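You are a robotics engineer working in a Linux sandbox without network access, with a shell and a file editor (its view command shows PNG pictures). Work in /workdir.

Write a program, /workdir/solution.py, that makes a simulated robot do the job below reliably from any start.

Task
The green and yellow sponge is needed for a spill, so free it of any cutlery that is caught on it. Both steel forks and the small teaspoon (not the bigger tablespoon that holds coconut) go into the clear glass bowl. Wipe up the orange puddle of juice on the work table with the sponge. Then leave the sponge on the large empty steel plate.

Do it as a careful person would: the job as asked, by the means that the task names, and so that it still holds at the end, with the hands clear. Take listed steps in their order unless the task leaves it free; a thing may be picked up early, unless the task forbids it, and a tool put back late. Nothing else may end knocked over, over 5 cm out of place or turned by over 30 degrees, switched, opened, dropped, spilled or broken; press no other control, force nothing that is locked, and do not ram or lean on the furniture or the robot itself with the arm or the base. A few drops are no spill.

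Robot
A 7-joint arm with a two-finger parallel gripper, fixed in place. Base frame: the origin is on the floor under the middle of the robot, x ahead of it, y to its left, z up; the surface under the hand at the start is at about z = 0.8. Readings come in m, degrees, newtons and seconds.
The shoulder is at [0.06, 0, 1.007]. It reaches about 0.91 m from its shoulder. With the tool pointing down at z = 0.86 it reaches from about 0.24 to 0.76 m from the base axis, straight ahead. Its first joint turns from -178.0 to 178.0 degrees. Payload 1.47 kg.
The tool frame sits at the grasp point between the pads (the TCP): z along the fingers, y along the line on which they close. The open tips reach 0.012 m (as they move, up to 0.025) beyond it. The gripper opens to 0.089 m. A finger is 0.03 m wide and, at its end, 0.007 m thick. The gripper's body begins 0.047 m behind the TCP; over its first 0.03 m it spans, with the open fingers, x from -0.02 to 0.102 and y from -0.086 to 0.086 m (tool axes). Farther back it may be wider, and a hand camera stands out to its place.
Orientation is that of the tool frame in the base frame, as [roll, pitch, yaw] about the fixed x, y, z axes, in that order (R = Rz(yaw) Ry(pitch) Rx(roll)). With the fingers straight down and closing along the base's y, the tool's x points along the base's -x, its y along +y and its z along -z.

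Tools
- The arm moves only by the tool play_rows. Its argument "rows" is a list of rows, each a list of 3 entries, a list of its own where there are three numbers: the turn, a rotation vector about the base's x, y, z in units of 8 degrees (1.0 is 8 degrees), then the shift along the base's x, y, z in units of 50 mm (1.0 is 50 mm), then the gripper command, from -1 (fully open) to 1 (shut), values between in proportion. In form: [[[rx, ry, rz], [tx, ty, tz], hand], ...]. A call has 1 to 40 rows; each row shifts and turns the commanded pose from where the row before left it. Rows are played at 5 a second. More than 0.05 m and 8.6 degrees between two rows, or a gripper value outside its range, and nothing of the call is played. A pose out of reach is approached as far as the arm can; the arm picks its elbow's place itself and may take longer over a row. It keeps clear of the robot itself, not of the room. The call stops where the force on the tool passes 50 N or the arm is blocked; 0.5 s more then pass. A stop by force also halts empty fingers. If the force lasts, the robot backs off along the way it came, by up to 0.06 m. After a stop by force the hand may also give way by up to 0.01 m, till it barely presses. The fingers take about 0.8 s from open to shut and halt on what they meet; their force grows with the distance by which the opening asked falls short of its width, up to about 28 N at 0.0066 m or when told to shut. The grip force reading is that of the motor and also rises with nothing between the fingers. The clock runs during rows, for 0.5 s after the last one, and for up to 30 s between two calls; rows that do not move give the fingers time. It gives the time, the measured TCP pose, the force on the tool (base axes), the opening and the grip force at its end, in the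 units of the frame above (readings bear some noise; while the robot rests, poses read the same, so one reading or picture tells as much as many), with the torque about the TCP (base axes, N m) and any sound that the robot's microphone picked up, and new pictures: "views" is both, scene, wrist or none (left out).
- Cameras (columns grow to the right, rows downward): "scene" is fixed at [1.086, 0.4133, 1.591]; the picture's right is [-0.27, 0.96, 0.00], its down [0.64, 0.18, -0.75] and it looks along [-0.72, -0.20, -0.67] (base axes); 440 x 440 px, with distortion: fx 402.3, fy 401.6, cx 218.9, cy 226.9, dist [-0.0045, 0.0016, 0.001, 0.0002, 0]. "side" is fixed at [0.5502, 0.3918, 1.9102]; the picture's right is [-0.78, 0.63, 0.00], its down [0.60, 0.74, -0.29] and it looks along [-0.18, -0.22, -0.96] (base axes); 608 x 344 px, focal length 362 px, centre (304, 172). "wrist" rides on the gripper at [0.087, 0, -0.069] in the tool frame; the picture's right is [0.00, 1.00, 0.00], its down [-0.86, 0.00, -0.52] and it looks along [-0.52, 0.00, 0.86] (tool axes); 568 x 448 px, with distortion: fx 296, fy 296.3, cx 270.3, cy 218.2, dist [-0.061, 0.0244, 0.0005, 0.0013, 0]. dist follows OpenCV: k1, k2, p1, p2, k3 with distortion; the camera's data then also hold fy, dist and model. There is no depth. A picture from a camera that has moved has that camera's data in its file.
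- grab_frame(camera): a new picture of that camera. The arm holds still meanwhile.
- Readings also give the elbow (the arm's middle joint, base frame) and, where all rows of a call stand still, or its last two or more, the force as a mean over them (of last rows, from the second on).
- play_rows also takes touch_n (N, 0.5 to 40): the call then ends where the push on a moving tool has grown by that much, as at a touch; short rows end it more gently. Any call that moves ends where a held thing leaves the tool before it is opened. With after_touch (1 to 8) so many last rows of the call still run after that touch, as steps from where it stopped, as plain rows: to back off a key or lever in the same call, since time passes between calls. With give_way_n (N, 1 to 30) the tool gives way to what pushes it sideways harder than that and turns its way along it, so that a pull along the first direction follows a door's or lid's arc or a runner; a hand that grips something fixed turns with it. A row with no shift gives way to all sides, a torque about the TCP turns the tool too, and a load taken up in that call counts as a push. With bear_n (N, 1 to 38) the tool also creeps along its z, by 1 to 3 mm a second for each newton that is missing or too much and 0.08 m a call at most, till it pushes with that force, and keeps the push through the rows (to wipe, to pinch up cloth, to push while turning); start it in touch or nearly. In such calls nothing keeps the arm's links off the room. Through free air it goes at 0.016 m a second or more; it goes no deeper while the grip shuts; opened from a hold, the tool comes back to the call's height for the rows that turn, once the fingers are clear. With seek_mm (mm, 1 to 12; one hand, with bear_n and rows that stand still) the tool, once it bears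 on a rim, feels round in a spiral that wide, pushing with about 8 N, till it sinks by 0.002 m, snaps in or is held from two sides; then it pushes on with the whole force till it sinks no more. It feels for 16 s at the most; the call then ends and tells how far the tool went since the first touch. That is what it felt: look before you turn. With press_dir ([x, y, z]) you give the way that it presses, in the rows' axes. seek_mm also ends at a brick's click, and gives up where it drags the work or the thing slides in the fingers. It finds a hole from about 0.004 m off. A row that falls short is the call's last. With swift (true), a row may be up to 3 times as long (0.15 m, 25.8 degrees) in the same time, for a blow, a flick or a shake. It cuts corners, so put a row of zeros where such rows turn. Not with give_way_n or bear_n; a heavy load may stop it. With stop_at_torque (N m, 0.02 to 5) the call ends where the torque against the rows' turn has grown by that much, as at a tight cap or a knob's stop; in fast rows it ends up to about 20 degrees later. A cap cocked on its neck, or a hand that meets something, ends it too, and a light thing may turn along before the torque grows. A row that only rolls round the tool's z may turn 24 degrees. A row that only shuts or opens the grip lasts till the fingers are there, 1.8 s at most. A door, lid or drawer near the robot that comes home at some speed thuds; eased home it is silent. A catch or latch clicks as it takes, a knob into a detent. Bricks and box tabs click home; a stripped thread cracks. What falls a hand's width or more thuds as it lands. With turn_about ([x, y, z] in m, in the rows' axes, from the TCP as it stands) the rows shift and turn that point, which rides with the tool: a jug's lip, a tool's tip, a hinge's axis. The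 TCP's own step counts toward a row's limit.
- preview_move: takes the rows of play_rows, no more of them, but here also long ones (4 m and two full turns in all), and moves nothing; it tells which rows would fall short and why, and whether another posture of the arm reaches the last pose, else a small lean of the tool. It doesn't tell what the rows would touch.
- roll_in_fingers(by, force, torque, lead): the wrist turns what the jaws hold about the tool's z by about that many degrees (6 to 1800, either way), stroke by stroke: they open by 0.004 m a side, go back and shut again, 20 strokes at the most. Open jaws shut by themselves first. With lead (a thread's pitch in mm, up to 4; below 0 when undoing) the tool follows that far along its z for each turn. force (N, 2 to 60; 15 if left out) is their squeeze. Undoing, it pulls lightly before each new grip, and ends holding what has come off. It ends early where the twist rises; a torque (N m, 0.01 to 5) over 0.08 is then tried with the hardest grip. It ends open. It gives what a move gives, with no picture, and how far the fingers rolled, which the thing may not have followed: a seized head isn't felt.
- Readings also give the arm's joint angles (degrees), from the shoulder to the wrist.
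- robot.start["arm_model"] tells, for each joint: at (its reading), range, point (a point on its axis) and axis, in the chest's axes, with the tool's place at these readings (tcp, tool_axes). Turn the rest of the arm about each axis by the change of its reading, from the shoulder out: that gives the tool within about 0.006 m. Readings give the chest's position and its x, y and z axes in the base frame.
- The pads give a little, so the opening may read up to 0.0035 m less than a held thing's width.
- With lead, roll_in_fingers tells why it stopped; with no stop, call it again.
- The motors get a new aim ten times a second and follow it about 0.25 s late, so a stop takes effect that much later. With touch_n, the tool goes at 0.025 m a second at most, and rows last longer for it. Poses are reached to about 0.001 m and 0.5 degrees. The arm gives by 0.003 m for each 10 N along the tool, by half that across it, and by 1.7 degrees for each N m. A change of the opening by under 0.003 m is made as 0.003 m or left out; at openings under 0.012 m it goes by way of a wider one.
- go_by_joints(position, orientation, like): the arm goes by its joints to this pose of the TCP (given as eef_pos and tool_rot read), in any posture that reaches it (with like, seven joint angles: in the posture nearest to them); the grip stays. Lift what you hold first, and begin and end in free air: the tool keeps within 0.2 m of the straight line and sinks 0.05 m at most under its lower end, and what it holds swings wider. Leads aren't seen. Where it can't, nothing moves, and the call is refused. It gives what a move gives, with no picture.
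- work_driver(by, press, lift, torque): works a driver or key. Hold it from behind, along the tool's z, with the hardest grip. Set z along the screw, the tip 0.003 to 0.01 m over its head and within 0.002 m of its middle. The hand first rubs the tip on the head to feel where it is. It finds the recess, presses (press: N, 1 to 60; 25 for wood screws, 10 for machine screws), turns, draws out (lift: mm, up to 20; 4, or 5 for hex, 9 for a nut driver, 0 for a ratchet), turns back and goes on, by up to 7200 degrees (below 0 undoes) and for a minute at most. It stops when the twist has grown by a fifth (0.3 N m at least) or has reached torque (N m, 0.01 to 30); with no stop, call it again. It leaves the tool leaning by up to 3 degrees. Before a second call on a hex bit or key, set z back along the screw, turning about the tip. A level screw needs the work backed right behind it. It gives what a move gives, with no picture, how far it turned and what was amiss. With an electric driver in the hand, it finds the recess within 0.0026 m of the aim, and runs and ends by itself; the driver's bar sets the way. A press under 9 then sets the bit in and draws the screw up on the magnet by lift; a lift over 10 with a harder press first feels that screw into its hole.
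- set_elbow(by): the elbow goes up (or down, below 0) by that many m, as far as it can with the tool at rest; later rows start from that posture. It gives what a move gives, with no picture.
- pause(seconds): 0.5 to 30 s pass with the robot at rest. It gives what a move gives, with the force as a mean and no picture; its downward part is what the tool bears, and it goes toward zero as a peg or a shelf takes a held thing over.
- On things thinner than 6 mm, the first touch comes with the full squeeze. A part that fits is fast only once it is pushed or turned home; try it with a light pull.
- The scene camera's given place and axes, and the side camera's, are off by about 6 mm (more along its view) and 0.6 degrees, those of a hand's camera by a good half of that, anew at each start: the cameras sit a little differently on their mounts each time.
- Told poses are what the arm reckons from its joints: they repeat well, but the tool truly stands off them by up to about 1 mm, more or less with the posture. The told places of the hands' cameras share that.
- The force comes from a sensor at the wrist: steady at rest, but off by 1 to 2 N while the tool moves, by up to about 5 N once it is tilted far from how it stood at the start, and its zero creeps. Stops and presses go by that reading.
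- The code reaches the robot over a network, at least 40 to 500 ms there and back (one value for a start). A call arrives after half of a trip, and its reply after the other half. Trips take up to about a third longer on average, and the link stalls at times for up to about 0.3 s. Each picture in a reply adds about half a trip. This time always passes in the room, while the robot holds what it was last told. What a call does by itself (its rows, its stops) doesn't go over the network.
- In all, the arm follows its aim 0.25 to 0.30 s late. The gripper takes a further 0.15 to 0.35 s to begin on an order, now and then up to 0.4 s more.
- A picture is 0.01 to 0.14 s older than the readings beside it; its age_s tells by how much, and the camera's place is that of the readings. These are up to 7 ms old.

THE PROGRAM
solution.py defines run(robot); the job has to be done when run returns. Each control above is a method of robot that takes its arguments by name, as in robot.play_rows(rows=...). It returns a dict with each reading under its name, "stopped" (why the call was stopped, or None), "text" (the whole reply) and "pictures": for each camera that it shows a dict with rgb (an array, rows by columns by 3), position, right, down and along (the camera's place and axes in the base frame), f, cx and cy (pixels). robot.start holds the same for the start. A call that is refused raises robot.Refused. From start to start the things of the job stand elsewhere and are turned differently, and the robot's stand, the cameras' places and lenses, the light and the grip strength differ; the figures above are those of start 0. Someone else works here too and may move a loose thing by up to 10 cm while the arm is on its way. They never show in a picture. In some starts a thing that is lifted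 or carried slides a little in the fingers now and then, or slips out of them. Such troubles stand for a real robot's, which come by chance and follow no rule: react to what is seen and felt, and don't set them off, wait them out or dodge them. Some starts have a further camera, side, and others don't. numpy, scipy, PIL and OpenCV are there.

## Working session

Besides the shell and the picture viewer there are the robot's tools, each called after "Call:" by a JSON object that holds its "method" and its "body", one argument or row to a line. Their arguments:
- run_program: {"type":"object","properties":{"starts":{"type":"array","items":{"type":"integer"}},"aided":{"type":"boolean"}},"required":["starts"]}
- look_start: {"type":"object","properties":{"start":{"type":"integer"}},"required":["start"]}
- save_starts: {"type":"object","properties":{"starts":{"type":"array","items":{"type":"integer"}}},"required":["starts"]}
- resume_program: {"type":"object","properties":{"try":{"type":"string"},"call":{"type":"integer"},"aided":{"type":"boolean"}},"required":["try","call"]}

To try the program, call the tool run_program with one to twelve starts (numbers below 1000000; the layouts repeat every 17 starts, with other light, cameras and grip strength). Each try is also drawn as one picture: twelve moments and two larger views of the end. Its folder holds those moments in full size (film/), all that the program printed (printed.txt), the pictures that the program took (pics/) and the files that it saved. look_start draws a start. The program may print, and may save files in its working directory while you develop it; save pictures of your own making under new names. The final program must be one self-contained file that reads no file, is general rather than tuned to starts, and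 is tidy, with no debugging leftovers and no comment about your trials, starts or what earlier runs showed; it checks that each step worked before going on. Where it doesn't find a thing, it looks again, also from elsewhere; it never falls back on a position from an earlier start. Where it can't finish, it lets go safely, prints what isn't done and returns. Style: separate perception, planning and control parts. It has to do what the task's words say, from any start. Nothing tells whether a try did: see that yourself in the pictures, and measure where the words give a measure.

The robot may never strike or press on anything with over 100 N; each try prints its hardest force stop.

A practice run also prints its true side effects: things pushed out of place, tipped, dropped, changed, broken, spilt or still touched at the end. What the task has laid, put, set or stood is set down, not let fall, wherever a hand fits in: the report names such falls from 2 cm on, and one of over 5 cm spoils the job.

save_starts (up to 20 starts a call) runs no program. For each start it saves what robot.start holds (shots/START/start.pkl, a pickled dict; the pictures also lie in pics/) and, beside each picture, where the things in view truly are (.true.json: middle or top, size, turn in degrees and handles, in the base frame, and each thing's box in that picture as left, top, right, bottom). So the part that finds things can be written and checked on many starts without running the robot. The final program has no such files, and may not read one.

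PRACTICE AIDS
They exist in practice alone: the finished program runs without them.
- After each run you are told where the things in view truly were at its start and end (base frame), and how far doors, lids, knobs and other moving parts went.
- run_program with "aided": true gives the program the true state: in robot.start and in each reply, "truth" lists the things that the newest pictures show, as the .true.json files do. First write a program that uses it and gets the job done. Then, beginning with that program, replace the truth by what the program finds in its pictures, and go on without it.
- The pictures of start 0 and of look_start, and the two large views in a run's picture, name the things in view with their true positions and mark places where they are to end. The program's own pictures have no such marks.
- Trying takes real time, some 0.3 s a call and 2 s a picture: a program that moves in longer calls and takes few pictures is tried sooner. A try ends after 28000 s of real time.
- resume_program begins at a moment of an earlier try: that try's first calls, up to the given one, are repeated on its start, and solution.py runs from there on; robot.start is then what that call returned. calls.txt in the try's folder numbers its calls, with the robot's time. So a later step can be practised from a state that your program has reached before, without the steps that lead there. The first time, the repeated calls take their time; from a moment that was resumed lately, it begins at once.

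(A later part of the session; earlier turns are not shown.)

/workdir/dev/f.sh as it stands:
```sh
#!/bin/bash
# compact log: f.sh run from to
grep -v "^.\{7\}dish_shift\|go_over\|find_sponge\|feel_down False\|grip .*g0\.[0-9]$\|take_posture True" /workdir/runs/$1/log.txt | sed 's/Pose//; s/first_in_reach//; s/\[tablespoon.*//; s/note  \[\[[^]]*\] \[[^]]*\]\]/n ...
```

Call:
{"method": "run_program", "body": {
  "starts": [26,43,60,24,27,28,29,30],
  "aided": true
}}

```text
start 26: the program ran to its end; ended at 331 s after 153 calls; force stops 0; side effects: none; picture: runs/018_start26/film.png
truly, at the start (base frame, m): fork middle [0.393, 0.027, 0.838], turned -90.0 degrees; glass mixing bowl middle [0.286, -0.41, 0.844], turned 90.0 degrees; teaspoon middle [0.355, 0.024, 0.838], turned -90.0 degrees; fork middle [0.47, -0.157, 0.811], turned 126.0 degrees; sponge middle [0.37, 0.03, 0.816]; draining plate middle [0.53, 0.282, 0.809], turned -85.0 degrees; lid latch middle [0.653, -0.065, 0.904], slid to 0.0 (shut 0.0, open 0.009); grinder jar middle [0.652, -0.138, 0.856], turned -90.0 degrees
truly, at the end (base frame, m): fork middle [0.305, -0.444, 0.859], turned 120.0 degrees; glass mixing bowl middle [0.286, -0.41, 0.844], turned 90.0 degrees; teaspoon middle [0.273, -0.383, 0.839], turned -22.0 degrees; fork middle [0.304, -0.381, 0.863], turned -141.0 degrees; sponge middle [0.528, 0.282, 0.82]; draining plate middle [0.53, 0.282, 0.809], turned -85.0 degrees; pulse button middle [0.74, 0.281, 0.874], slid to -0.0 (shut 0.0, open 0.004); speed dial middle [0.735, 0.335, 0.868], turned to 0.0 degrees (shut 0.0, open 135.0); kitchen scale tare button middle [0.517, 0.505, 0.819], slid to -0.0 (shut 0.0, open 0.002); grinder jar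 lid middle [0.75, 0.15, 0.823], turned -90.0 degrees; lid latch middle [0.653, -0.065, 0.904], slid to 0.0 (shut 0.0, open 0.009); drive coupler middle [0.84, 0.32, 0.954], turned to -0.0 degrees (shut 0.0, open 360.0); kitchen scale middle [0.6, 0.565, 0.809], turned -87.0 degrees; mixer grinder middle [0.838, 0.32, 0.876], turned -90.0 degrees
truly, parts that move: lid latch slides from 0 (shut) to 9 (open) mm: 0 at the start, 0 to 0 on the way, 0 at the end; jar spindle turns from 0 (shut) to 360 (open) degrees: -0 at the start, -0 to -0 on the way, -0 at the end; pulse button slides from 0 (shut) to 4 (open) mm: -0 at the start, -0 to -0 on the way, -0 at the end; speed dial turns from 0 (shut) to 135 (open) degrees: 0 at the start, 0 to 0 on the way, 0 at the end; drive coupler turns from 0 (shut) to 360 (open) degrees: -0 at the start, -0 to -0 on the way, -0 at the end; kitchen scale tare button slides from 0 (shut) to 2 (open) mm: -0 at the start, -0 to -0 on the way, -0 at the end

start 43: the program ran to its end; ended at 331 s after 147 calls; force stops 0; side effects: none; picture: runs/018_start43/film.png
truly, at the start (base frame, m): fork middle [0.393, 0.027, 0.838], turned -90.0 degrees; glass mixing bowl middle [0.286, -0.41, 0.844], turned 90.0 degrees; teaspoon middle [0.355, 0.024, 0.838], turned -90.0 degrees; fork middle [0.47, -0.157, 0.811], turned 126.0 degrees; sponge middle [0.37, 0.03, 0.816]; draining plate middle [0.53, 0.282, 0.809], turned -85.0 degrees
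truly, at the end (base frame, m): fork middle [0.304, -0.444, 0.858], turned 119.0 degrees; glass mixing bowl middle [0.286, -0.41, 0.844], turned 90.0 degrees; teaspoon middle [0.303, -0.412, 0.834], turned 178.0 degrees; fork middle [0.246, -0.418, 0.863], turned 37.0 degrees; sponge middle [0.53, 0.278, 0.82]; draining plate middle [0.53, 0.282, 0.809], turned -85.0 degrees; speed dial middle [0.735, 0.335, 0.868], turned to 0.0 degrees (shut 0.0, open 135.0); kitchen scale tare button middle [0.517, 0.505, 0.819], slid to -0.0 (shut 0.0, open 0.002); grinder jar lid middle [0.75, 0.15, 0.823], turned -90.0 degrees; lid latch middle [0.653, -0.065, 0.904], slid to 0.0 (shut 0.0, open 0.009); kitchen scale middle [0.6, 0.565, 0.809], turned -87.0 degrees; mixer grinder middle [0.838, 0.32, 0.876], turned -90.0 degrees
truly, parts that move: kitchen scale tare button slides from 0 (shut) to 2 (open) mm: -0 at the start, -0 to -0 on the way, -0 at the end; pulse button slides from 0 (shut) to 4 (open) mm: -0 at the start, -0 to -0 on the way, -0 at the end; speed dial turns from 0 (shut) to 135 (open) degrees: 0 at the start, 0 to 0 on the way, 0 at the end; lid latch slides from 0 (shut) to 9 (open) mm: 0 at the start, 0 to 0 on the way, 0 at the end; drive coupler turns from 0 (shut) to 360 (open) degrees: -0 at the start, -0 to -0 on the way, -0 at the end; jar spindle turns from 0 (shut) to 360 (open) degrees: -0 at the start, -0 to -0 on the way, -0 at the end

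start 60: the program ran to its end; ended at 336 s after 162 calls; force stops 0; side effects: none; picture: runs/018_start60/film.png
truly, at the start (base frame, m): fork middle [0.393, 0.028, 0.838], turned -90.0 degrees; glass mixing bowl middle [0.286, -0.41, 0.844], turned 90.0 degrees; teaspoon middle [0.355, 0.024, 0.838], turned -90.0 degrees; fork middle [0.47, -0.157, 0.811], turned 126.0 degrees; sponge middle [0.37, 0.03, 0.816]; draining plate middle [0.53, 0.282, 0.809], turned -85.0 degrees; lid latch middle [0.653, -0.065, 0.904], slid to 0.0 (shut 0.0, open 0.009); grinder jar middle [0.652, -0.138, 0.856], turned -90.0 degrees; jar spindle middle [0.652, -0.161, 0.831], turned to -0.0 degrees (shut 0.0, open 360.0); coconut slice middle [0.624, -0.278, 0.806], turned -101.0 degrees; coconut slice middle [0.629, -0.289, 0.811], turned -102.0 degrees
truly, at the end (base frame, m): fork middle [0.303, -0.445, 0.859], turned 119.0 degrees; glass mixing bowl middle [0.286, -0.41, 0.844], turned 89.0 degrees; teaspoon middle [0.294, -0.415, 0.834], turned 178.0 degrees; fork middle [0.242, -0.417, 0.863], turned 34.0 degrees; sponge middle [0.53, 0.277, 0.82]; draining plate middle [0.53, 0.282, 0.809], turned -85.0 degrees; speed dial middle [0.735, 0.335, 0.868], turned to 0.0 degrees (shut 0.0, open 135.0); kitchen scale tare button middle [0.517, 0.506, 0.819], slid to -0.0 (shut 0.0, open 0.002); grinder jar lid middle [0.75, 0.15, 0.823], turned -90.0 degrees; lid latch middle [0.653, -0.065, 0.904], slid to 0.0 (shut 0.0, open 0.009); kitchen scale middle [0.6, 0.565, 0.809], turned -87.0 degrees; mixer grinder middle [0.838, 0.32, 0.876], turned -90.0 degrees
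truly, parts that move: lid latch slides from 0 (shut) to 9 (open) mm: 0 at the start, 0 to 0 on the way, 0 at the end; jar spindle turns from 0 (shut) to 360 (open) degrees: -0 at the start, -0 to -0 on the way, -0 at the end; pulse button slides from 0 (shut) to 4 (open) mm: -0 at the start, -0 to -0 on the way, -0 at the end; speed dial turns from 0 (shut) to 135 (open) degrees: 0 at the start, 0 to 0 on the way, 0 at the end; kitchen scale tare button slides from 0 (shut) to 2 (open) mm: -0 at the start, -0 to -0 on the way, -0 at the end; drive coupler turns from 0 (shut) to 360 (open) degrees: -0 at the start, -0 to -0 on the way, -0 at the end

start 24: the program ran to its end; ended at 354 s after 155 calls; force stops 0; side effects: none; picture: runs/018_start24/film.png
truly, at the start (base frame, m): fork middle [0.393, -0.022, 0.838], turned -90.0 degrees; glass mixing bowl middle [0.408, -0.423, 0.844], turned 157.0 degrees; teaspoon middle [0.355, -0.026, 0.838], turned -90.0 degrees; fork middle [0.561, 0.075, 0.811], turned -159.0 degrees; sponge middle [0.37, -0.02, 0.816]; draining plate middle [0.549, 0.282, 0.809], turned 105.0 degrees
truly, at the end (base frame, m): fork middle [0.408, -0.462, 0.858], turned 91.0 degrees; glass mixing bowl middle [0.408, -0.423, 0.844], turned 157.0 degrees; teaspoon middle [0.406, -0.393, 0.838], turned -128.0 degrees; fork middle [0.43, -0.381, 0.863], turned -93.0 degrees; sponge middle [0.545, 0.284, 0.82]; draining plate middle [0.549, 0.282, 0.809], turned 105.0 degrees; kitchen scale tare button middle [0.517, 0.456, 0.819], slid to -0.0 (shut 0.0, open 0.002); pulse button middle [0.74, 0.231, 0.874], slid to -0.0 (shut 0.0, open 0.004); speed dial middle [0.735, 0.285, 0.868], turned to 0.0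 degrees (shut 0.0, open 135.0); kitchen scale middle [0.6, 0.515, 0.809], turned -87.0 degrees; drive coupler middle [0.84, 0.27, 0.954], turned to -0.0 degrees (shut 0.0, open 360.0); grinder jar lid middle [0.75, 0.1, 0.823], turned -90.0 degrees; mixer grinder middle [0.838, 0.27, 0.876], turned -90.0 degrees; lid latch middle [0.653, -0.115, 0.904], slid to 0.0 (shut 0.0, open 0.009)
truly, parts that move: kitchen scale tare button slides from 0 (shut) to 2 (open) mm: -0 at the start, -0 to -0 on the way, -0 at the end; speed dial turns from 0 (shut) to 135 (open) degrees: 0 at the start, 0 to 0 on the way, 0 at the end; pulse button slides from 0 (shut) to 4 (open) mm: -0 at the start, -0 to -0 on the way, -0 at the end; drive coupler turns from 0 (shut) to 360 (open) degrees: -0 at the start, -0 to -0 on the way, -0 at the end; lid latch slides from 0 (shut) to 9 (open) mm: 0 at the start, 0 to 0 on the way, 0 at the end; jar spindle turns from 0 (shut) to 360 (open) degrees: -0 at the start, -0 to -0 on the way, -0 at the end

start 27: the program ran to its end; ended at 396 s after 172 calls; force stops 0; side effects: none; picture: runs/018_start27/film.png
truly, at the start (base frame, m): fork middle [0.393, -0.023, 0.838], turned -90.0 degrees; glass mixing bowl middle [0.305, -0.284, 0.844], turned -24.0 degrees; teaspoon middle [0.355, -0.026, 0.838], turned -90.0 degrees; fork middle [0.509, -0.016, 0.811], turned -114.0 degrees; sponge middle [0.37, -0.02, 0.816]; draining plate middle [0.527, 0.223, 0.809], turned 91.0 degrees; lid latch middle [0.653, -0.115, 0.904], slid to 0.0 (shut 0.0, open 0.009)
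truly, at the end (base frame, m): fork middle [0.339, -0.302, 0.858], turned 152.0 degrees; glass mixing bowl middle [0.305, -0.284, 0.844], turned -24.0 degrees; teaspoon middle [0.306, -0.299, 0.835], turned 72.0 degrees; fork middle [0.297, -0.327, 0.862], turned 102.0 degrees; sponge middle [0.523, 0.22, 0.82]; draining plate middle [0.527, 0.223, 0.809], turned 91.0 degrees; pulse button middle [0.74, 0.231, 0.874], slid to -0.0 (shut 0.0, open 0.004); speed dial middle [0.735, 0.285, 0.868], turned to 0.0 degrees (shut 0.0, open 135.0); kitchen scale tare button middle [0.517, 0.455, 0.819], slid to -0.0 (shut 0.0, open 0.002); lid latch middle [0.653, -0.115, 0.904], slid to 0.0 (shut 0.0, open 0.009); grinder jar lid middle [0.75, 0.1, 0.823], turned -90.0 degrees; drive coupler middle [0.84, 0.27, 0.954], turned to -0.0 degrees (shut 0.0, open 360.0); kitchen scale middle [0.6, 0.515, 0.809], turned -87.0 degrees; mixer grinder middle [0.838, 0.27, 0.876], turned -90.0 degrees
truly, parts that move: lid latch slides from 0 (shut) to 9 (open) mm: 0 at the start, 0 to 0 on the way, 0 at the end; kitchen scale tare button slides from 0 (shut) to 2 (open) mm: -0 at the start, -0 to -0 on the way, -0 at the end; speed dial turns from 0 (shut) to 135 (open) degrees: 0 at the start, 0 to 0 on the way, 0 at the end; pulse button slides from 0 (shut) to 4 (open) mm: -0 at the start, -0 to -0 on the way, -0 at the end; drive coupler turns from 0 (shut) to 360 (open) degrees: -0 at the start, -0 to -0 on the way, -0 at the end; jar spindle turns from 0 (shut) to 360 (open) degrees: -0 at the start, -0 to -0 on the way, -0 at the end
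setback t=198 pic23: the fork has been moved

start 28: the program ran to its end; ended at 352 s after 151 calls; force stops 0; side effects: none; picture: runs/018_start28/film.png
truly, at the start (base frame, m): fork middle [0.329, 0.297, 0.838], turned -45.0 degrees; glass mixing bowl middle [0.621, 0.054, 0.844], turned 176.0 degrees; teaspoon middle [0.304, 0.268, 0.838], turned -45.0 degrees; fork middle [0.495, 0.447, 0.811], turned 30.0 degrees; sponge middle [0.311, 0.283, 0.816]; draining plate middle [0.201, 0.605, 0.809], turned -134.0 degrees; lid latch middle [0.578, 0.416, 0.904], slid to 0.0 (shut 0.0, open 0.009); pulse button middle [0.395, 0.722, 0.874], slid to -0.0 (shut 0.0, open 0.004)
truly, at the end (base frame, m): fork middle [0.66, 0.052, 0.858], turned -179.0 degrees; glass mixing bowl middle [0.621, 0.054, 0.844], turned 176.0 degrees; teaspoon middle [0.605, 0.039, 0.834], turned 71.0 degrees; fork middle [0.63, 0.026, 0.865], turned 123.0 degrees; sponge middle [0.203, 0.604, 0.82]; draining plate middle [0.201, 0.605, 0.809], turned -134.0 degrees; kitchen scale tare button middle [0.078, 0.723, 0.819], slid to -0.0 (shut 0.0, open 0.002); pulse button middle [0.395, 0.722, 0.874], slid to -0.0 (shut 0.0, open 0.004); speed dial middle [0.353, 0.757, 0.868], turned to 0.0 degrees (shut 0.0, open 135.0); kitchen scale middle [0.095, 0.824, 0.809], turned -42.0 degrees; grinder jar lid middle [0.495, 0.637, 0.823], turned -45.0 degrees; drive coupler middle [0.438, 0.82, 0.954], turned to -0.0 degrees (shut 0.0, open 360.0); lid latch middle [0.578, 0.416, 0.904], slid to 0.0 (shut 0.0, open 0.009); mixer grinder middle [0.437, 0.819, 0.876], turned -45.0 degrees
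truly, parts that move: lid latch slides from 0 (shut) to 9 (open) mm: 0 at the start, 0 to 0 on the way, 0 at the end; pulse button slides from 0 (shut) to 4 (open) mm: -0 at the start, -0 to -0 on the way, -0 at the end; kitchen scale tare button slides from 0 (shut) to 2 (open) mm: -0 at the start, -0 to -0 on the way, -0 at the end; speed dial turns from 0 (shut) to 135 (open) degrees: 0 at the start, 0 to 0 on the way, 0 at the end; drive coupler turns from 0 (shut) to 360 (open) degrees: -0 at the start, -0 to -0 on the way, -0 at the end; jar spindle turns from 0 (shut) to 360 (open) degrees: -0 at the start, -0 to -0 on the way, -0 at the end

start 29: the program ran to its end; ended at 355 s after 155 calls; force stops 0; side effects: none; picture: runs/018_start29/film.png
truly, at the start (base frame, m): fork middle [0.329, 0.297, 0.838], turned -45.0 degrees; glass mixing bowl middle [0.629, -0.039, 0.844], turned -71.0 degrees; teaspoon middle [0.305, 0.268, 0.838], turned -45.0 degrees; fork middle [0.432, 0.448, 0.811], turned 119.0 degrees; sponge middle [0.311, 0.283, 0.816]; draining plate middle [0.276, 0.669, 0.809], turned -44.0 degrees; kitchen scale tare button middle [0.079, 0.723, 0.819], slid to -0.0 (shut 0.0, open 0.002)
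truly, at the end (base frame, m): fork middle [0.668, -0.041, 0.858], turned 176.0 degrees; glass mixing bowl middle [0.629, -0.039, 0.844], turned -71.0 degrees; teaspoon middle [0.606, -0.029, 0.836], turned -55.0 degrees; fork middle [0.612, -0.067, 0.863], turned 75.0 degrees; sponge middle [0.267, 0.649, 0.82]; draining plate middle [0.276, 0.669, 0.809], turned -44.0 degrees; pulse button middle [0.395, 0.722, 0.874], slid to -0.0 (shut 0.0, open 0.004); speed dial middle [0.354, 0.757, 0.868], turned to 0.0 degrees (shut 0.0, open 135.0); kitchen scale tare button middle [0.079, 0.723, 0.819], slid to -0.0 (shut 0.0, open 0.002); drive coupler middle [0.438, 0.82, 0.954], turned to -0.0 degrees (shut 0.0, open 360.0); grinder jar lid middle [0.495, 0.636, 0.823], turned -45.0 degrees; mixer grinder middle [0.437, 0.819, 0.876], turned -45.0 degrees; kitchen scale middle [0.095, 0.824, 0.809], turned -42.0 degrees; lid latch middle [0.578, 0.416, 0.904], slid to 0.0 (shut 0.0, open 0.009)
truly, parts that move: kitchen scale tare button slides from 0 (shut) to 2 (open) mm: -0 at the start, -0 to -0 on the way, -0 at the end; pulse button slides from 0 (shut) to 4 (open) mm: -0 at the start, -0 to -0 on the way, -0 at the end; speed dial turns from 0 (shut) to 135 (open) degrees: 0 at the start, 0 to 0 on the way, 0 at the end; drive coupler turns from 0 (shut) to 360 (open) degrees: -0 at the start, -0 to -0 on the way, -0 at the end; lid latch slides from 0 (shut) to 9 (open) mm: 0 at the start, 0 to 0 on the way, 0 at the end; jar spindle turns from 0 (shut) to 360 (open) degrees: -0 at the start, -0 to -0 on the way, -0 at the end

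start 30: the program ran to its end; ended at 455 s after 193 calls; force stops 0; side effects: none; picture: runs/018_start30/film.png
truly, at the start (base frame, m): fork middle [0.329, 0.297, 0.838], turned -45.0 degrees; glass mixing bowl middle [0.452, 0.049, 0.844], turned 65.0 degrees; teaspoon middle [0.304, 0.268, 0.838], turned -45.0 degrees; fork middle [0.393, 0.413, 0.811], turned -48.0 degrees; sponge middle [0.311, 0.283, 0.816]; draining plate middle [0.25, 0.668, 0.809], turned 128.0 degrees; kitchen scale tare button middle [0.078, 0.723, 0.819], slid to -0.0 (shut 0.0, open 0.002)
truly, at the end (base frame, m): fork middle [0.49, 0.065, 0.859], turned -167.0 degrees; glass mixing bowl middle [0.452, 0.049, 0.844], turned 66.0 degrees; teaspoon middle [0.466, 0.041, 0.835], turned 137.0 degrees; fork middle [0.433, 0.078, 0.862], turned -74.0 degrees; sponge middle [0.253, 0.668, 0.82]; draining plate middle [0.25, 0.668, 0.809], turned 128.0 degrees; pulse button middle [0.395, 0.722, 0.874], slid to -0.0 (shut 0.0, open 0.004); speed dial middle [0.353, 0.757, 0.868], turned to 0.0 degrees (shut 0.0, open 135.0); kitchen scale tare button middle [0.078, 0.723, 0.819], slid to -0.0 (shut 0.0, open 0.002); grinder jar lid middle [0.495, 0.637, 0.823], turned -45.0 degrees; mixer grinder middle [0.437, 0.819, 0.876], turned -45.0 degrees; kitchen scale middle [0.095, 0.824, 0.809], turned -42.0 degrees; lid latch middle [0.578, 0.416, 0.904], slid to 0.0 (shut 0.0, open 0.009)
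truly, parts that move: kitchen scale tare button slides from 0 (shut) to 2 (open) mm: -0 at the start, -0 to -0 on the way, -0 at the end; pulse button slides from 0 (shut) to 4 (open) mm: -0 at the start, -0 to -0 on the way, -0 at the end; speed dial turns from 0 (shut) to 135 (open) degrees: 0 at the start, 0 to 0 on the way, 0 at the end; lid latch slides from 0 (shut) to 9 (open) mm: 0 at the start, 0 to 0 on the way, 0 at the end; jar spindle turns from 0 (shut) to 360 (open) degrees: -0 at the start, -0 to -0 on the way, -0 at the end
setback t=247 pic29: something is in the way of the fork
```

```bash
cd /workdir && dev/f.sh 018_start30 150 330 | cut -c1-150; for r in runs/018_*; do echo $r $(tail -1 $r/log.txt) $(grep -c REFUSED $r/log.txt) $(grep left_in $r/log.txt); done
```

```text
 153.0    pic 17 checkbowl 
 157.6    pic 18 pickup teas[.304,.268,.838] spon[.311,.283,.816]
 157.6  Pinch(along=-.003,turn=180,pitch=0,roll=0) 
 164.0    pic 19 follow teas[.304,.268,.838] spon[.311,.283,.816]
 164.0 follow teaspoon(.89 [.304,.268,.828] -44 o0) 
 169.3    pic 20 follow teas[.304,.268,.838] spon[.311,.283,.816]
 169.3 follow teaspoon(.58 [.309,.265,.828] -42 o0) 
 175.8 feel_down True ([.307,.268,.856] h137 p0 r0) F[.4,-.4,1.7] w.0166 g.1 goal z .820
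 178.3 grip  ([.307,.268,.857] h137 p0 r0) F[.4,-.3,.1] w.0067 g27.4
 181.5  ([.459,.05,.857] h7 p9 r0) 
 187.2    pic 21 dishshift fork[.49,.054,.859] teas[.464,.052,1.002]
 194.5 feel_down True ([.461,.047,.873] h7 p9 r-0) F[-.1,-.4,.5] w.0032 g24.9 goal z .842
 194.5    pic 22 dishshift fork[.489,.057,.858] teas[.466,.051,.856]
 196.7  ([.462,.045,.857] h-33 p9 r0) 
 199.2    pic 23 dishshift fork[.489,.057,.858] teas[.468,.044,1.004]
 207.4 feel_down True ([.46,.042,.863] h-33 p9 r0) F[-.4,-.6,.3] w.0032 g24.8 goal z .842
 207.4    pic 24 dishshift fork[.489,.057,.858] teas[.466,.042,.846]
 217.7    pic 25 checkbowl teas[.463,.036,.834]
 217.7 find_in_bowl teaspoon(.58 [.465,.041,.826] 132 o-1) 
 228.3    pic 26 pickup 
 233.5    pic 27 pickup teas[.463,.036,.834]
 234.7    pic 28 pickup teas[.463,.036,.834]
 234.7  Pinch(along=-.003,turn=180,pitch=0,roll=0) 
 243.7    pic 29 follow 
 243.7 follow fork(.20 [.355,.026,.8] 125 o-97) 
 246.8 feel_down True ([.353,.021,.914] h-55 p0 r0) F[-.4,-.2,.6] w.0259 g.1 goal z .843
 246.8 SETBACK something is in the way of the fork ([.353,.021,.914] h-55 p0 r0) F[-.4,-.2,.6] w.0259 g.1
 253.1    pic 30 lookaround 
 261.2    pic 31 lookaround 
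 261.2 note [fork(.60 [.396,.415,.8] -48 o0)] 
 272.7    pic 32 countbowl teas[.463,.036,.834]
 272.7 find_in_bowl fork(.31 [.496,.068,.852] -165 o-1) 
 291.2    pic 33 pickup fork[.393,.413,.811] spon[.311,.283,.816]
 291.2  Pinch(along=-.016,turn=180,pitch=0,roll=0) 
 300.5    pic 34 follow fork[.393,.413,.811]
 300.5 follow fork(.85 [.39,.417,.8] -48 o0) 
 306.1    pic 35 follow fork[.393,.413,.811]
 306.1 follow fork(.68 [.392,.416,.8] -48 o0) 
 312.9 feel_down True ([.381,.427,.825] h133 p-0 r-0) F[-.2,-.2,.5] w.0166 g.0 goal z .820
 315.2 grip  ([.381,.427,.826] h133 p-0 r-0) F[-.5,.0,-.1] w.0093 g27.4
 318.8  ([.434,.074,.881] h107 p25 r0) 
 324.0    pic 36 dishshift fork[.49,.065,.859] teas[.463,.036,.834] fork[.436,.066,.998]
runs/018_start24 354.1 END cpu 116.584276748 lowest elbow [1.185, 58.6] 0 334.1 left_in []
runs/018_start26 330.7 END cpu 101.02375889 lowest elbow [1.2019, 191.3] 1 312.3 left_in []
runs/018_start27 396.2 END cpu 141.776853631 lowest elbow [1.1521, 312.1] 0 377.6 left_in []
runs/018_start28 351.3 END cpu 107.578409404 lowest elbow [1.2112, 343.8] 0 329.8 left_in []
runs/018_start29 355.2 END cpu 111.485587362 lowest elbow [1.1461, 348.5] 0 336.5 left_in []
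runs/018_start30 454.5 END cpu 170.097658416 lowest elbow [1.0418, 258.9] 0 432.7 left_in []
runs/018_start43 330.4 END cpu 107.742260146 lowest elbow [1.1992, 61.6] 0 308.0 left_in []
runs/018_start60 336.0 END cpu 102.208638352 lowest elbow [1.205, 128.1] 0 296.2 left_in []
```

```bash
cd /workdir; wc -l src/*.py; cat src/a1_head.py src/a2_models.py src/b_view.py
```

```text
  123 src/a1_head.py
  144 src/a2_models.py
  178 src/b_view.py
  185 src/c_edges.py
   95 src/d_colour.py
  181 src/e_terrain.py
  216 src/f_plan.py
  142 src/g_control.py
  382 src/h_job.py
 1646 total
"""Clear the cutlery into the glass bowl, wipe up the juice, put the sponge on the steel plate.

Parts: models of the hand and the things, perception (pictures to places), planning (places to
hand poses), control (hand poses to robot calls) and the job that ties them together.
Lengths are in metres, angles in degrees, places in the base frame.
"""
import contextlib
import itertools
from dataclasses import dataclass, replace

import cv2
import numpy as np
from scipy import ndimage, optimize
from scipy.spatial.transform import Rotation

# ======================================================================================
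# Models: geometry and the hand
# ======================================================================================

UP = np.array([0.0, 0.0, 1.0])
SHOULDER = np.array([0.06, 0.0, 1.007])
TABLE_Z = 0.8
FULLY_OPEN = 0.089
TOOL_DOWN = np.diag([1.0, -1.0, -1.0])
CAMERA_ON_TOOL = np.array([0.087, 0.0, -0.069])
CAMERA_DOWN_PITCH = 31.0


def unit(angle):
    """Level unit vector with this bearing."""
    return np.array([np.cos(np.radians(angle)), np.sin(np.radians(angle)), 0.0])


def level_axes(yaw):
    """Rows: along the bearing, to the left of it, up."""
    return np.array([unit(yaw), unit(yaw + 90), UP])


def wrap(angle, period=360.0):
    return (angle + period / 2) % period - period / 2


def bearing(vector):
    return float(np.degrees(np.arctan2(vector[1], vector[0])))


def apart(a, b):
    """Level distance between points."""
    return np.linalg.norm(np.asarray(a)[..., :2] - np.asarray(b)[..., :2], axis=-1)


def at_height(point, z):
    return np.array([point[0], point[1], z])


def azimuth(point):
    return bearing(np.asarray(point)[:2] - SHOULDER[:2])


def from_shoulder(angle, radius, z):
    return at_height(SHOULDER + radius * unit(angle), z)


def lattice(*values):
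    return np.array(list(itertools.product(*values)))


@dataclass(frozen=True, eq=False)
class Pose:
    """The hand: fingers down, camera side toward heading and raised by pitch, leaned by roll."""
    place: np.ndarray
    heading: float
    pitch: float = 0.0
    roll: float = 0.0

    @classmethod
    def from_axes(cls, place, axes):
        heading, roll, dip = Rotation.from_matrix(axes @ TOOL_DOWN).as_euler("ZXY", degrees=True)
        return cls(np.array(place, float), heading, -dip, roll)

    @property
    def axes(self):
        turn = Rotation.from_euler("ZXY", [self.heading, self.roll, -self.pitch], degrees=True)
        return turn.as_matrix() @ TOOL_DOWN

    def shifted(self, by):
        return replace(self, place=self.place + by)

    def backed(self, distance):
        return self.shifted(-distance * self.axes[:, 2])

    def at_height(self, z):
        return replace(self, place=at_height(self.place, z))

    def bringing(self, tool_point, target):
        """The same attitude, placed so that this point of the tool is at the target."""
        return replace(self, place=target - self.axes @ tool_point)

    def to_base(self, points):
        return self.place + points @ self.axes.T

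    def to_tool(self, points):
        return (points - self.place) @ self.axes


def tip_reach(width):
    """How far the finger tips stand beyond the TCP at this opening."""
    return float(np.interp(width, [0.025, 0.04, 0.06, FULLY_OPEN], [0.0252, 0.0243, 0.0213, 0.0125]))


def finger_tiers(width, side):
    """Cross sections of one finger with its links from the tip back, in the tool frame."""
    tiers = [(0.0, 0.008), (0.016, 0.008), (0.018, 0.013), (0.039, 0.013), (0.05, 0.022), (0.06, 0.031), (0.068, 0.048)]
    return [lattice(np.linspace(-0.015, 0.015, 5), side * (width / 2 + np.array([0, thick / 2, thick])),
                    [tip_reach(width) - back]) for back, thick in tiers]


def hand_points(width):
    """Points all over the fingers, the gripper's body and the camera, in the tool frame."""
    body = lattice(np.linspace(-0.03, 0.03, 7), np.linspace(-0.052, 0.052, 11), [-0.042, -0.07, -0.1])
    camera = lattice(np.linspace(0.04, 0.102, 7), [-0.014, 0.0, 0.014], [-0.047, -0.08])
    return np.vstack([*finger_tiers(width, -1), *finger_tiers(width, 1), body, camera])


# ======================================================================================
# Models: the things
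# ======================================================================================

@dataclass(frozen=True, eq=False)
class Outline:
    """Edge marks of a thing; each row: along, across, height, bearing of the edge's normal, weight."""
    marks: np.ndarray
    doubt: float = 0.0      # how much better than usual it must fit to be believed

    @property
    def points(self):
        return self.marks[self.marks[:, 4] > 0, :3]

    def sloped(self, angle):
        """With the head lowered by this angle."""
        marks, pivot = self.marks.copy(), 0.008 * UP
        marks[:, :3] = Rotation.from_euler("y", angle, degrees=True).apply(marks[:, :3] - pivot) + pivot
        return replace(self, marks=marks)


def cutlery_outline(profile, tines, roll):
    """Outline of a piece at rest, rolled about its length; profile rows: along, half width, height in mm."""
    turn = Rotation.from_euler("x", roll, degrees=True)
    cos, sin, _ = unit(roll)
    rims = [turn.apply(profile * (1, side, 1) - (0, 0, 6)) + (0, 1.7 * side * np.sign(cos) * abs(sin), 0)
            for side in (-1, 1)]
    marks = [(*(rims[0][0] + rims[1][0]) / 2, 0.0, 2.0)]
    for rim in rims:
        run = np.concatenate([[0], np.cumsum(np.linalg.norm(np.diff(rim[:, :2], axis=0), axis=1))])
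        for distance in np.arange(8, run[-1] - 2, 8):
            before, mark, after = np.transpose([np.interp(distance + np.array([-2, 0, 2]), run, x) for x in rim.T])
            marks.append((*mark, 90 + bearing(after - before), 1.0))
        marks += [(rim[0, 0] - beyond, *rim[1, 1:], 90.0, -1.0) for beyond in (9, 16)]
    if abs(cos) > 0.9:
        marks += [(*turn.apply((along, across, height - 6)), 90.0, 0.6)
                  for along, height in tines for across in (-8.9, -4.7, -2.1, 2.1, 4.7, 8.9)]
    marks, body = np.array(marks), np.vstack(rims)
    lowest, tilt = max(((body[:, 2] + tilt * body[:, 0]).min(), tilt) for tilt in np.linspace(-0.2, 0.2, 81))
    marks[:, 2] += tilt * marks[:, 0] - lowest + 1.5
    return Outline(marks / (1000, 1000, 1000, 1, 1), doubt=0.13 if roll else 0.0)


def ring_outline(*rings):
    """Outline from circles given as (radius, height)."""
    return Outline(np.array([(*(radius * unit(angle)[:2]), height, angle, 1.0)
                             for radius, height in rings for angle in range(0, 360, 10)]))


class Kind:
    """A kind of cutlery: its outlines, how well they must fit, and how it comes to rest in the bowl."""

    def __init__(self, name, profile, least_fit, tines=(), rolls=(180,), rest_height=0.0, rest_slope=0.0):
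        self.name, self.least_fit = name, least_fit
        self.rest_height, self.rest_slope = rest_height, rest_slope
        self.length = np.ptp(profile[:, 0]) / 1000
        self.face_up, *self.tumbled = (cutlery_outline(profile, tines, roll) for roll in (0, *rolls))


@dataclass(frozen=True, eq=False)
class Piece:
    """A piece of cutlery as seen: place is under its middle, yaw points to its head."""
    kind: Kind
    outline: Outline
    place: np.ndarray
    yaw: float
    score: float

    @property
    def points(self):
        return self.place + self.outline.points @ level_axes(self.yaw)

    @property
    def is_on_sponge(self):
        return self.place[2] > TABLE_Z + 0.015

    def spot(self, along):
        """The middle of its cross section this far toward the head."""
        near = np.abs(self.outline.points[:, 0] - along) < 0.009
        return self.place + np.array([along, *self.outline.points[near, 1:].mean(0)]) @ level_axes(self.yaw)

    @property
    def evidence(self):
        """The fit, with a long outline counting for more than a short one."""
        return (self.score - self.outline.doubt) * np.sqrt(self.kind.length)

    def coincides(self, other):
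        along, across, _ = level_axes(self.yaw) @ (other.place - self.place)
        return abs(wrap(self.yaw - other.yaw, 180)) < 15 and abs(across) < 0.012 + 0.1 * abs(along) < 0.026


@dataclass(frozen=True, eq=False)
class Sponge:
    """The sponge as seen: place is the middle of its top, bare the share of the top that shows."""
    place: np.ndarray
    yaw: float
    bare: float

    @property
    def points(self):
        half = SPONGE_SIZE[:2] / 2
        box = lattice(np.linspace(-1, 1, 7) * half[0], np.linspace(-1, 1, 5) * half[1], [0.0, -SPONGE_SIZE[2]])
        return self.place + box @ level_axes(self.yaw)

    def covers(self, points, margin=0.0):
        offsets = np.abs((points - self.place) @ level_axes(self.yaw).T)
        return (offsets[..., :2] < SPONGE_SIZE[:2] / 2 + margin).all(-1)


SPOON_PROFILE = np.array([(-70, 0, 2), (-67, 4.2, 2), (-50, 4.2, 2), (-25, 3.3, 6), (0, 2.4, 10), (25, 2, 11),
                          (31, 9, 10), (39, 13.5, 9), (48, 14.5, 9), (57, 12.5, 9), (65, 7.5, 9), (70, 0, 9)])
FORK_PROFILE = np.array([(-97.5, 0, 2), (-95, 5.4, 2), (-75, 5.4, 2), (-45, 4.9, 5), (-25, 3.8, 8), (-5, 2.9, 10),
                         (10, 2.6, 11), (16, 3.2, 11), (28, 7.7, 9), (36, 11, 7), (46, 12.3, 3.5), (58, 12, 1),
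                         (70, 12, 3), (85, 11.5, 10), (97.5, 11, 20)])
FORK = Kind("fork", FORK_PROFILE, 0.27, tines=[(56, 1), (70, 3), (85, 10)], rolls=(180, 97, -97, 50, -50),
            rest_height=0.052, rest_slope=33.0)
TEASPOON = Kind("teaspoon", SPOON_PROFILE, 0.5, rest_height=0.026, rest_slope=25.0)
TABLESPOON = Kind("tablespoon", SPOON_PROFILE * 1.36, 0.33)


@dataclass(frozen=True, eq=False)
class Dish:
    """A round dish: its outline, and its upper face as rows of (radius, height)."""
    name: str
    outline: Outline
    face: np.ndarray

    @property
    def radius(self):
        return self.face[-1, 0]

    def points(self, place):
        square = lattice(*[np.linspace(-self.radius, self.radius, 21)] * 2, [0.0])
        return place + square[np.linalg.norm(square, axis=1) <= self.radius]


BOWL = Dish("bowl", ring_outline((0.096, 0.085), (0.0935, 0.089), (0.0435, 0.003), (0.037, 0.003)),
            np.array([(0.04, 0.004), (0.052, 0.012), (0.063, 0.022), (0.075, 0.041), (0.084, 0.061),
                      (0.093, 0.089), (0.099, 0.089)]))
PLATE = Dish("plate", ring_outline((0.104, 0.019)), np.array([(0.09, 0.003), (0.1, 0.019), (0.105, 0.019)]))
SPONGE_SIZE = np.array([0.09, 0.06, 0.032])
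SPONGE_TOP = TABLE_Z + SPONGE_SIZE[2]


# ======================================================================================
# Perception: cameras
# ======================================================================================

class Grid:
    """A level raster: columns along the bearing yaw, rows to the left of it."""

    def __init__(self, centre, size, cell, yaw=0.0):
        self.cell, self.yaw = cell, yaw
        self.axes = level_axes(yaw)[:2, :2]
        columns, rows = (int(round(s / cell)) | 1 for s in size)
        self.shape = (rows, columns)
        self.origin = np.asarray(centre)[:2] - np.array([columns // 2, rows // 2]) * cell @ self.axes

    def to_world(self, cells):
        return self.origin + np.asarray(cells, float) * self.cell @ self.axes

    def to_cells(self, points):
        return (np.asarray(points)[..., :2] - self.origin) @ self.axes.T / self.cell

    def value_at(self, layer, point):
        return sample(layer.astype(np.float32), self.to_cells(point))

    def points(self, z):
        rows, columns = np.indices(self.shape)
        return np.dstack([self.to_world(np.dstack([columns, rows])), np.broadcast_to(z, self.shape)])


def sample(image, pixels, outside=0):
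    """Interpolated values of an image at (column, row) places of any array shape."""
    pixels = np.asarray(pixels, np.float32)
    flat = pixels.reshape(-1, 2)
    padded = np.zeros((-(-len(flat) // 1024) * 1024, 2), np.float32)
    padded[:len(flat)] = flat
    values = cv2.remap(image, padded.reshape(-1, 1024, 2), None, cv2.INTER_LINEAR, borderValue=(outside,) * 4)
    return values.reshape(len(padded), -1)[:len(flat)].reshape(pixels.shape[:-1] + image.shape[2:])


def blur(image, sigma):
    return cv2.GaussianBlur(image, (0, 0), sigma)


def morph(image, operation, radius):
    """A morphological operation with a disc of this radius in cells."""
    disc = cv2.getStructuringElement(cv2.MORPH_ELLIPSE, (2 * int(round(radius)) + 1,) * 2)
    if image.dtype == bool:
        return cv2.morphologyEx(image.astype(np.uint8), operation, disc) > 0
    return cv2.morphologyEx(image, operation, disc)


class View:
    """One picture with its camera; for the hand camera, tool is (pose, opening, points of what is held)."""

    def __init__(self, picture, tool=None, mounting=None):
        self.rgb = np.ascontiguousarray(picture["rgb"], np.float32)
        self.told_place = np.array(picture["position"], float)
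        self.told_axes = np.array([picture["right"], picture["down"], picture["along"]], float)
        self.focal = np.array([picture["f"], picture.get("fy", picture["f"])], float)
        self.centre = np.array([picture["cx"], picture["cy"]], float)
        self.lens = np.array(picture.get("dist", np.zeros(5)), float)
        self.tool = tool
        self.remount(np.zeros(6) if mounting is None else mounting)
        self.mask_hand()

    def remount(self, error):
        """Correct the camera by its mounting error: a shift and a small turn in its own axes."""
        self.place = self.told_place + error[:3] @ self.told_axes
        self.axes = Rotation.from_rotvec(error[3:]).as_matrix().T @ self.told_axes

    def mask_hand(self):
        """Mark the pixels that show the room and not the fingers or what they hold."""
        hand = np.zeros(self.rgb.shape[:2], np.uint8)
        if self.tool is not None:
            pose, width, held = self.tool
            fingers = [finger_tiers(width, side) for side in (-1, 1)]
            parts = [np.vstack(pair) for tiers in fingers for pair in zip(tiers, tiers[1:])]
            for part in parts + ([] if held is None else [held]):
                cv2.fillConvexPoly(hand, cv2.convexHull(self.project(pose.to_base(part)).astype(np.int32)), 1)
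            hand[int(0.92 * len(hand)):] = 1
        self.usable = 1 - cv2.dilate(hand, np.ones((15, 15), np.uint8)).astype(np.float32)
        self.usable[:2] = self.usable[-2:] = self.usable[:, :2] = self.usable[:, -2:] = 0

    def project(self, points):
        local = (np.asarray(points, float) - self.place) @ self.axes.T
        depth = np.maximum(local[..., 2], 1e-3)
        x, y = np.clip(local[..., 0] / depth, -1.8, 1.8), np.clip(local[..., 1] / depth, -1.8, 1.8)
        k1, k2, p1, p2, k3 = self.lens
        r2 = x * x + y * y
        gain = 1 + r2 * (k1 + r2 * (k2 + r2 * k3))
        bent = [x * gain + 2 * p1 * x * y + p2 * (r2 + 2 * x * x), y * gain + p1 * (r2 + 2 * y * y) + 2 * p2 * x * y]
        return np.stack(bent, -1) * self.focal + self.centre

    def rays(self, pixels):
        """Directions through these pixels, in the camera's axes."""
        matrix = np.array([[self.focal[0], 0, self.centre[0]], [0, self.focal[1], self.centre[1]], [0, 0, 1]])
        flat = cv2.undistortPoints(np.asarray(pixels, float).reshape(-1, 1, 2), matrix, self.lens).reshape(-1, 2)
        return np.column_stack([flat, np.ones(len(flat))])

    def meet(self, rays, z):
        """Where these rays meet the level plane at height z."""
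        directions = rays @ self.axes
        return self.place + directions * (z - self.place[2]) / np.minimum(directions[:, 2:], -1e-3)

    def from_above(self, grid, z):
        """The picture redrawn on the grid at height z, and where it is valid."""
        pixels = self.project(grid.points(z)).astype(np.float32)
        return (cv2.remap(self.rgb, pixels, None, cv2.INTER_LINEAR, borderMode=cv2.BORDER_REPLICATE),
                cv2.remap(self.usable, pixels, None, cv2.INTER_LINEAR) > 0.99)

    def sees(self, points):
        return sample(self.usable, self.project(points)) > 0.99


def fuse(views, grid, z, feature, layers):
    """Mean over the views of a feature of the plane at height z; steep views count most."""
    total = np.zeros((layers, *grid.shape), np.float32)
    weights = np.zeros(grid.shape, np.float32)
    points = grid.points(z)
    for view in views:
        rgb, valid = view.from_above(grid, z)
        if valid.any():
            x, y, width, height = cv2.boundingRect(valid.astype(np.uint8))
            part = np.s_[y:y + height, x:x + width]
            steepness = (view.place[2] - z) / np.linalg.norm(points[part] - view.place, axis=2)
            weight = (valid[part] * steepness ** 4).astype(np.float32)
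            total[(slice(None), *part)] += weight * feature(rgb[part])
            weights[part] += weight
    return total / np.maximum(weights, 1e-6)


def grain(rgb, fine=0.8, coarse=4.0):
    """The fine texture of a picture, free of slow changes of light."""
    grey = rgb.mean(2)
    return blur(grey, fine) - blur(grey, coarse)


def table_matches(first, second, grid, half=12, search=9):
    """Rays of two views that meet the same bits of wood grain."""
    (a, a_valid), (b, b_valid) = first, second
    reach = half + search
    shared = cv2.erode((a_valid & b_valid).astype(np.uint8), np.ones((2 * reach + 1,) * 2, np.uint8),
                       borderValue=0)
    pairs = []
    for row, column in np.argwhere(shared[::20, ::20]) * 20:
        fit = cv2.matchTemplate(b[row - reach:row + reach + 1, column - reach:column + reach + 1],
                                a[row - half:row + half + 1, column - half:column + half + 1], cv2.TM_CCOEFF_NORMED)
        _, best, _, (u, v) = cv2.minMaxLoc(fit)
        if best > 0.7 and 0 < u < 2 * search and 0 < v < 2 * search:
            du = 0.5 * (fit[v, u + 1] - fit[v, u - 1]) / max(2 * best - fit[v, u + 1] - fit[v, u - 1], 1e-6)
            dv = 0.5 * (fit[v + 1, u] - fit[v - 1, u]) / max(2 * best - fit[v + 1, u] - fit[v - 1, u], 1e-6)
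            pairs.append([(column, row), (column + u - search + du, row + v - search + dv)])
    return grid.to_world(np.reshape(pairs, (-1, 2, 2)))


def calibrate(views, grid):
    """Mounting error of the hand camera, such that all views agree about the table's grain."""
    maps = [(grain(rgb), valid) for rgb, valid in (view.from_above(grid, TABLE_Z) for view in views)]
    ties = []
    for i, j in itertools.combinations(range(len(views)), 2):
        pairs = table_matches(maps[i], maps[j], grid)
        if len(pairs) >= 8:
            points = np.dstack([pairs, np.full((len(pairs), 2), TABLE_Z)])
            ties.append([(view, view.rays(view.project(points[:, k]))) for k, view in enumerate((views[i], views[j]))])
    spread = np.array([0.003] * 3 + [0.006] * 3)

    def misfit(scaled):
        for view in views:
            view.remount(scaled * spread)
        gaps = [(a.meet(a_rays, TABLE_Z) - b.meet(b_rays, TABLE_Z))[:, :2].ravel() for (a, a_rays), (b, b_rays) in ties]
        return np.concatenate([gap / 0.001 for gap in gaps] + [scaled])

    error = optimize.least_squares(misfit, np.zeros(6), loss="soft_l1").x * spread
    for view in views:
        view.remount(error)
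        view.mask_hand()
    return error
```

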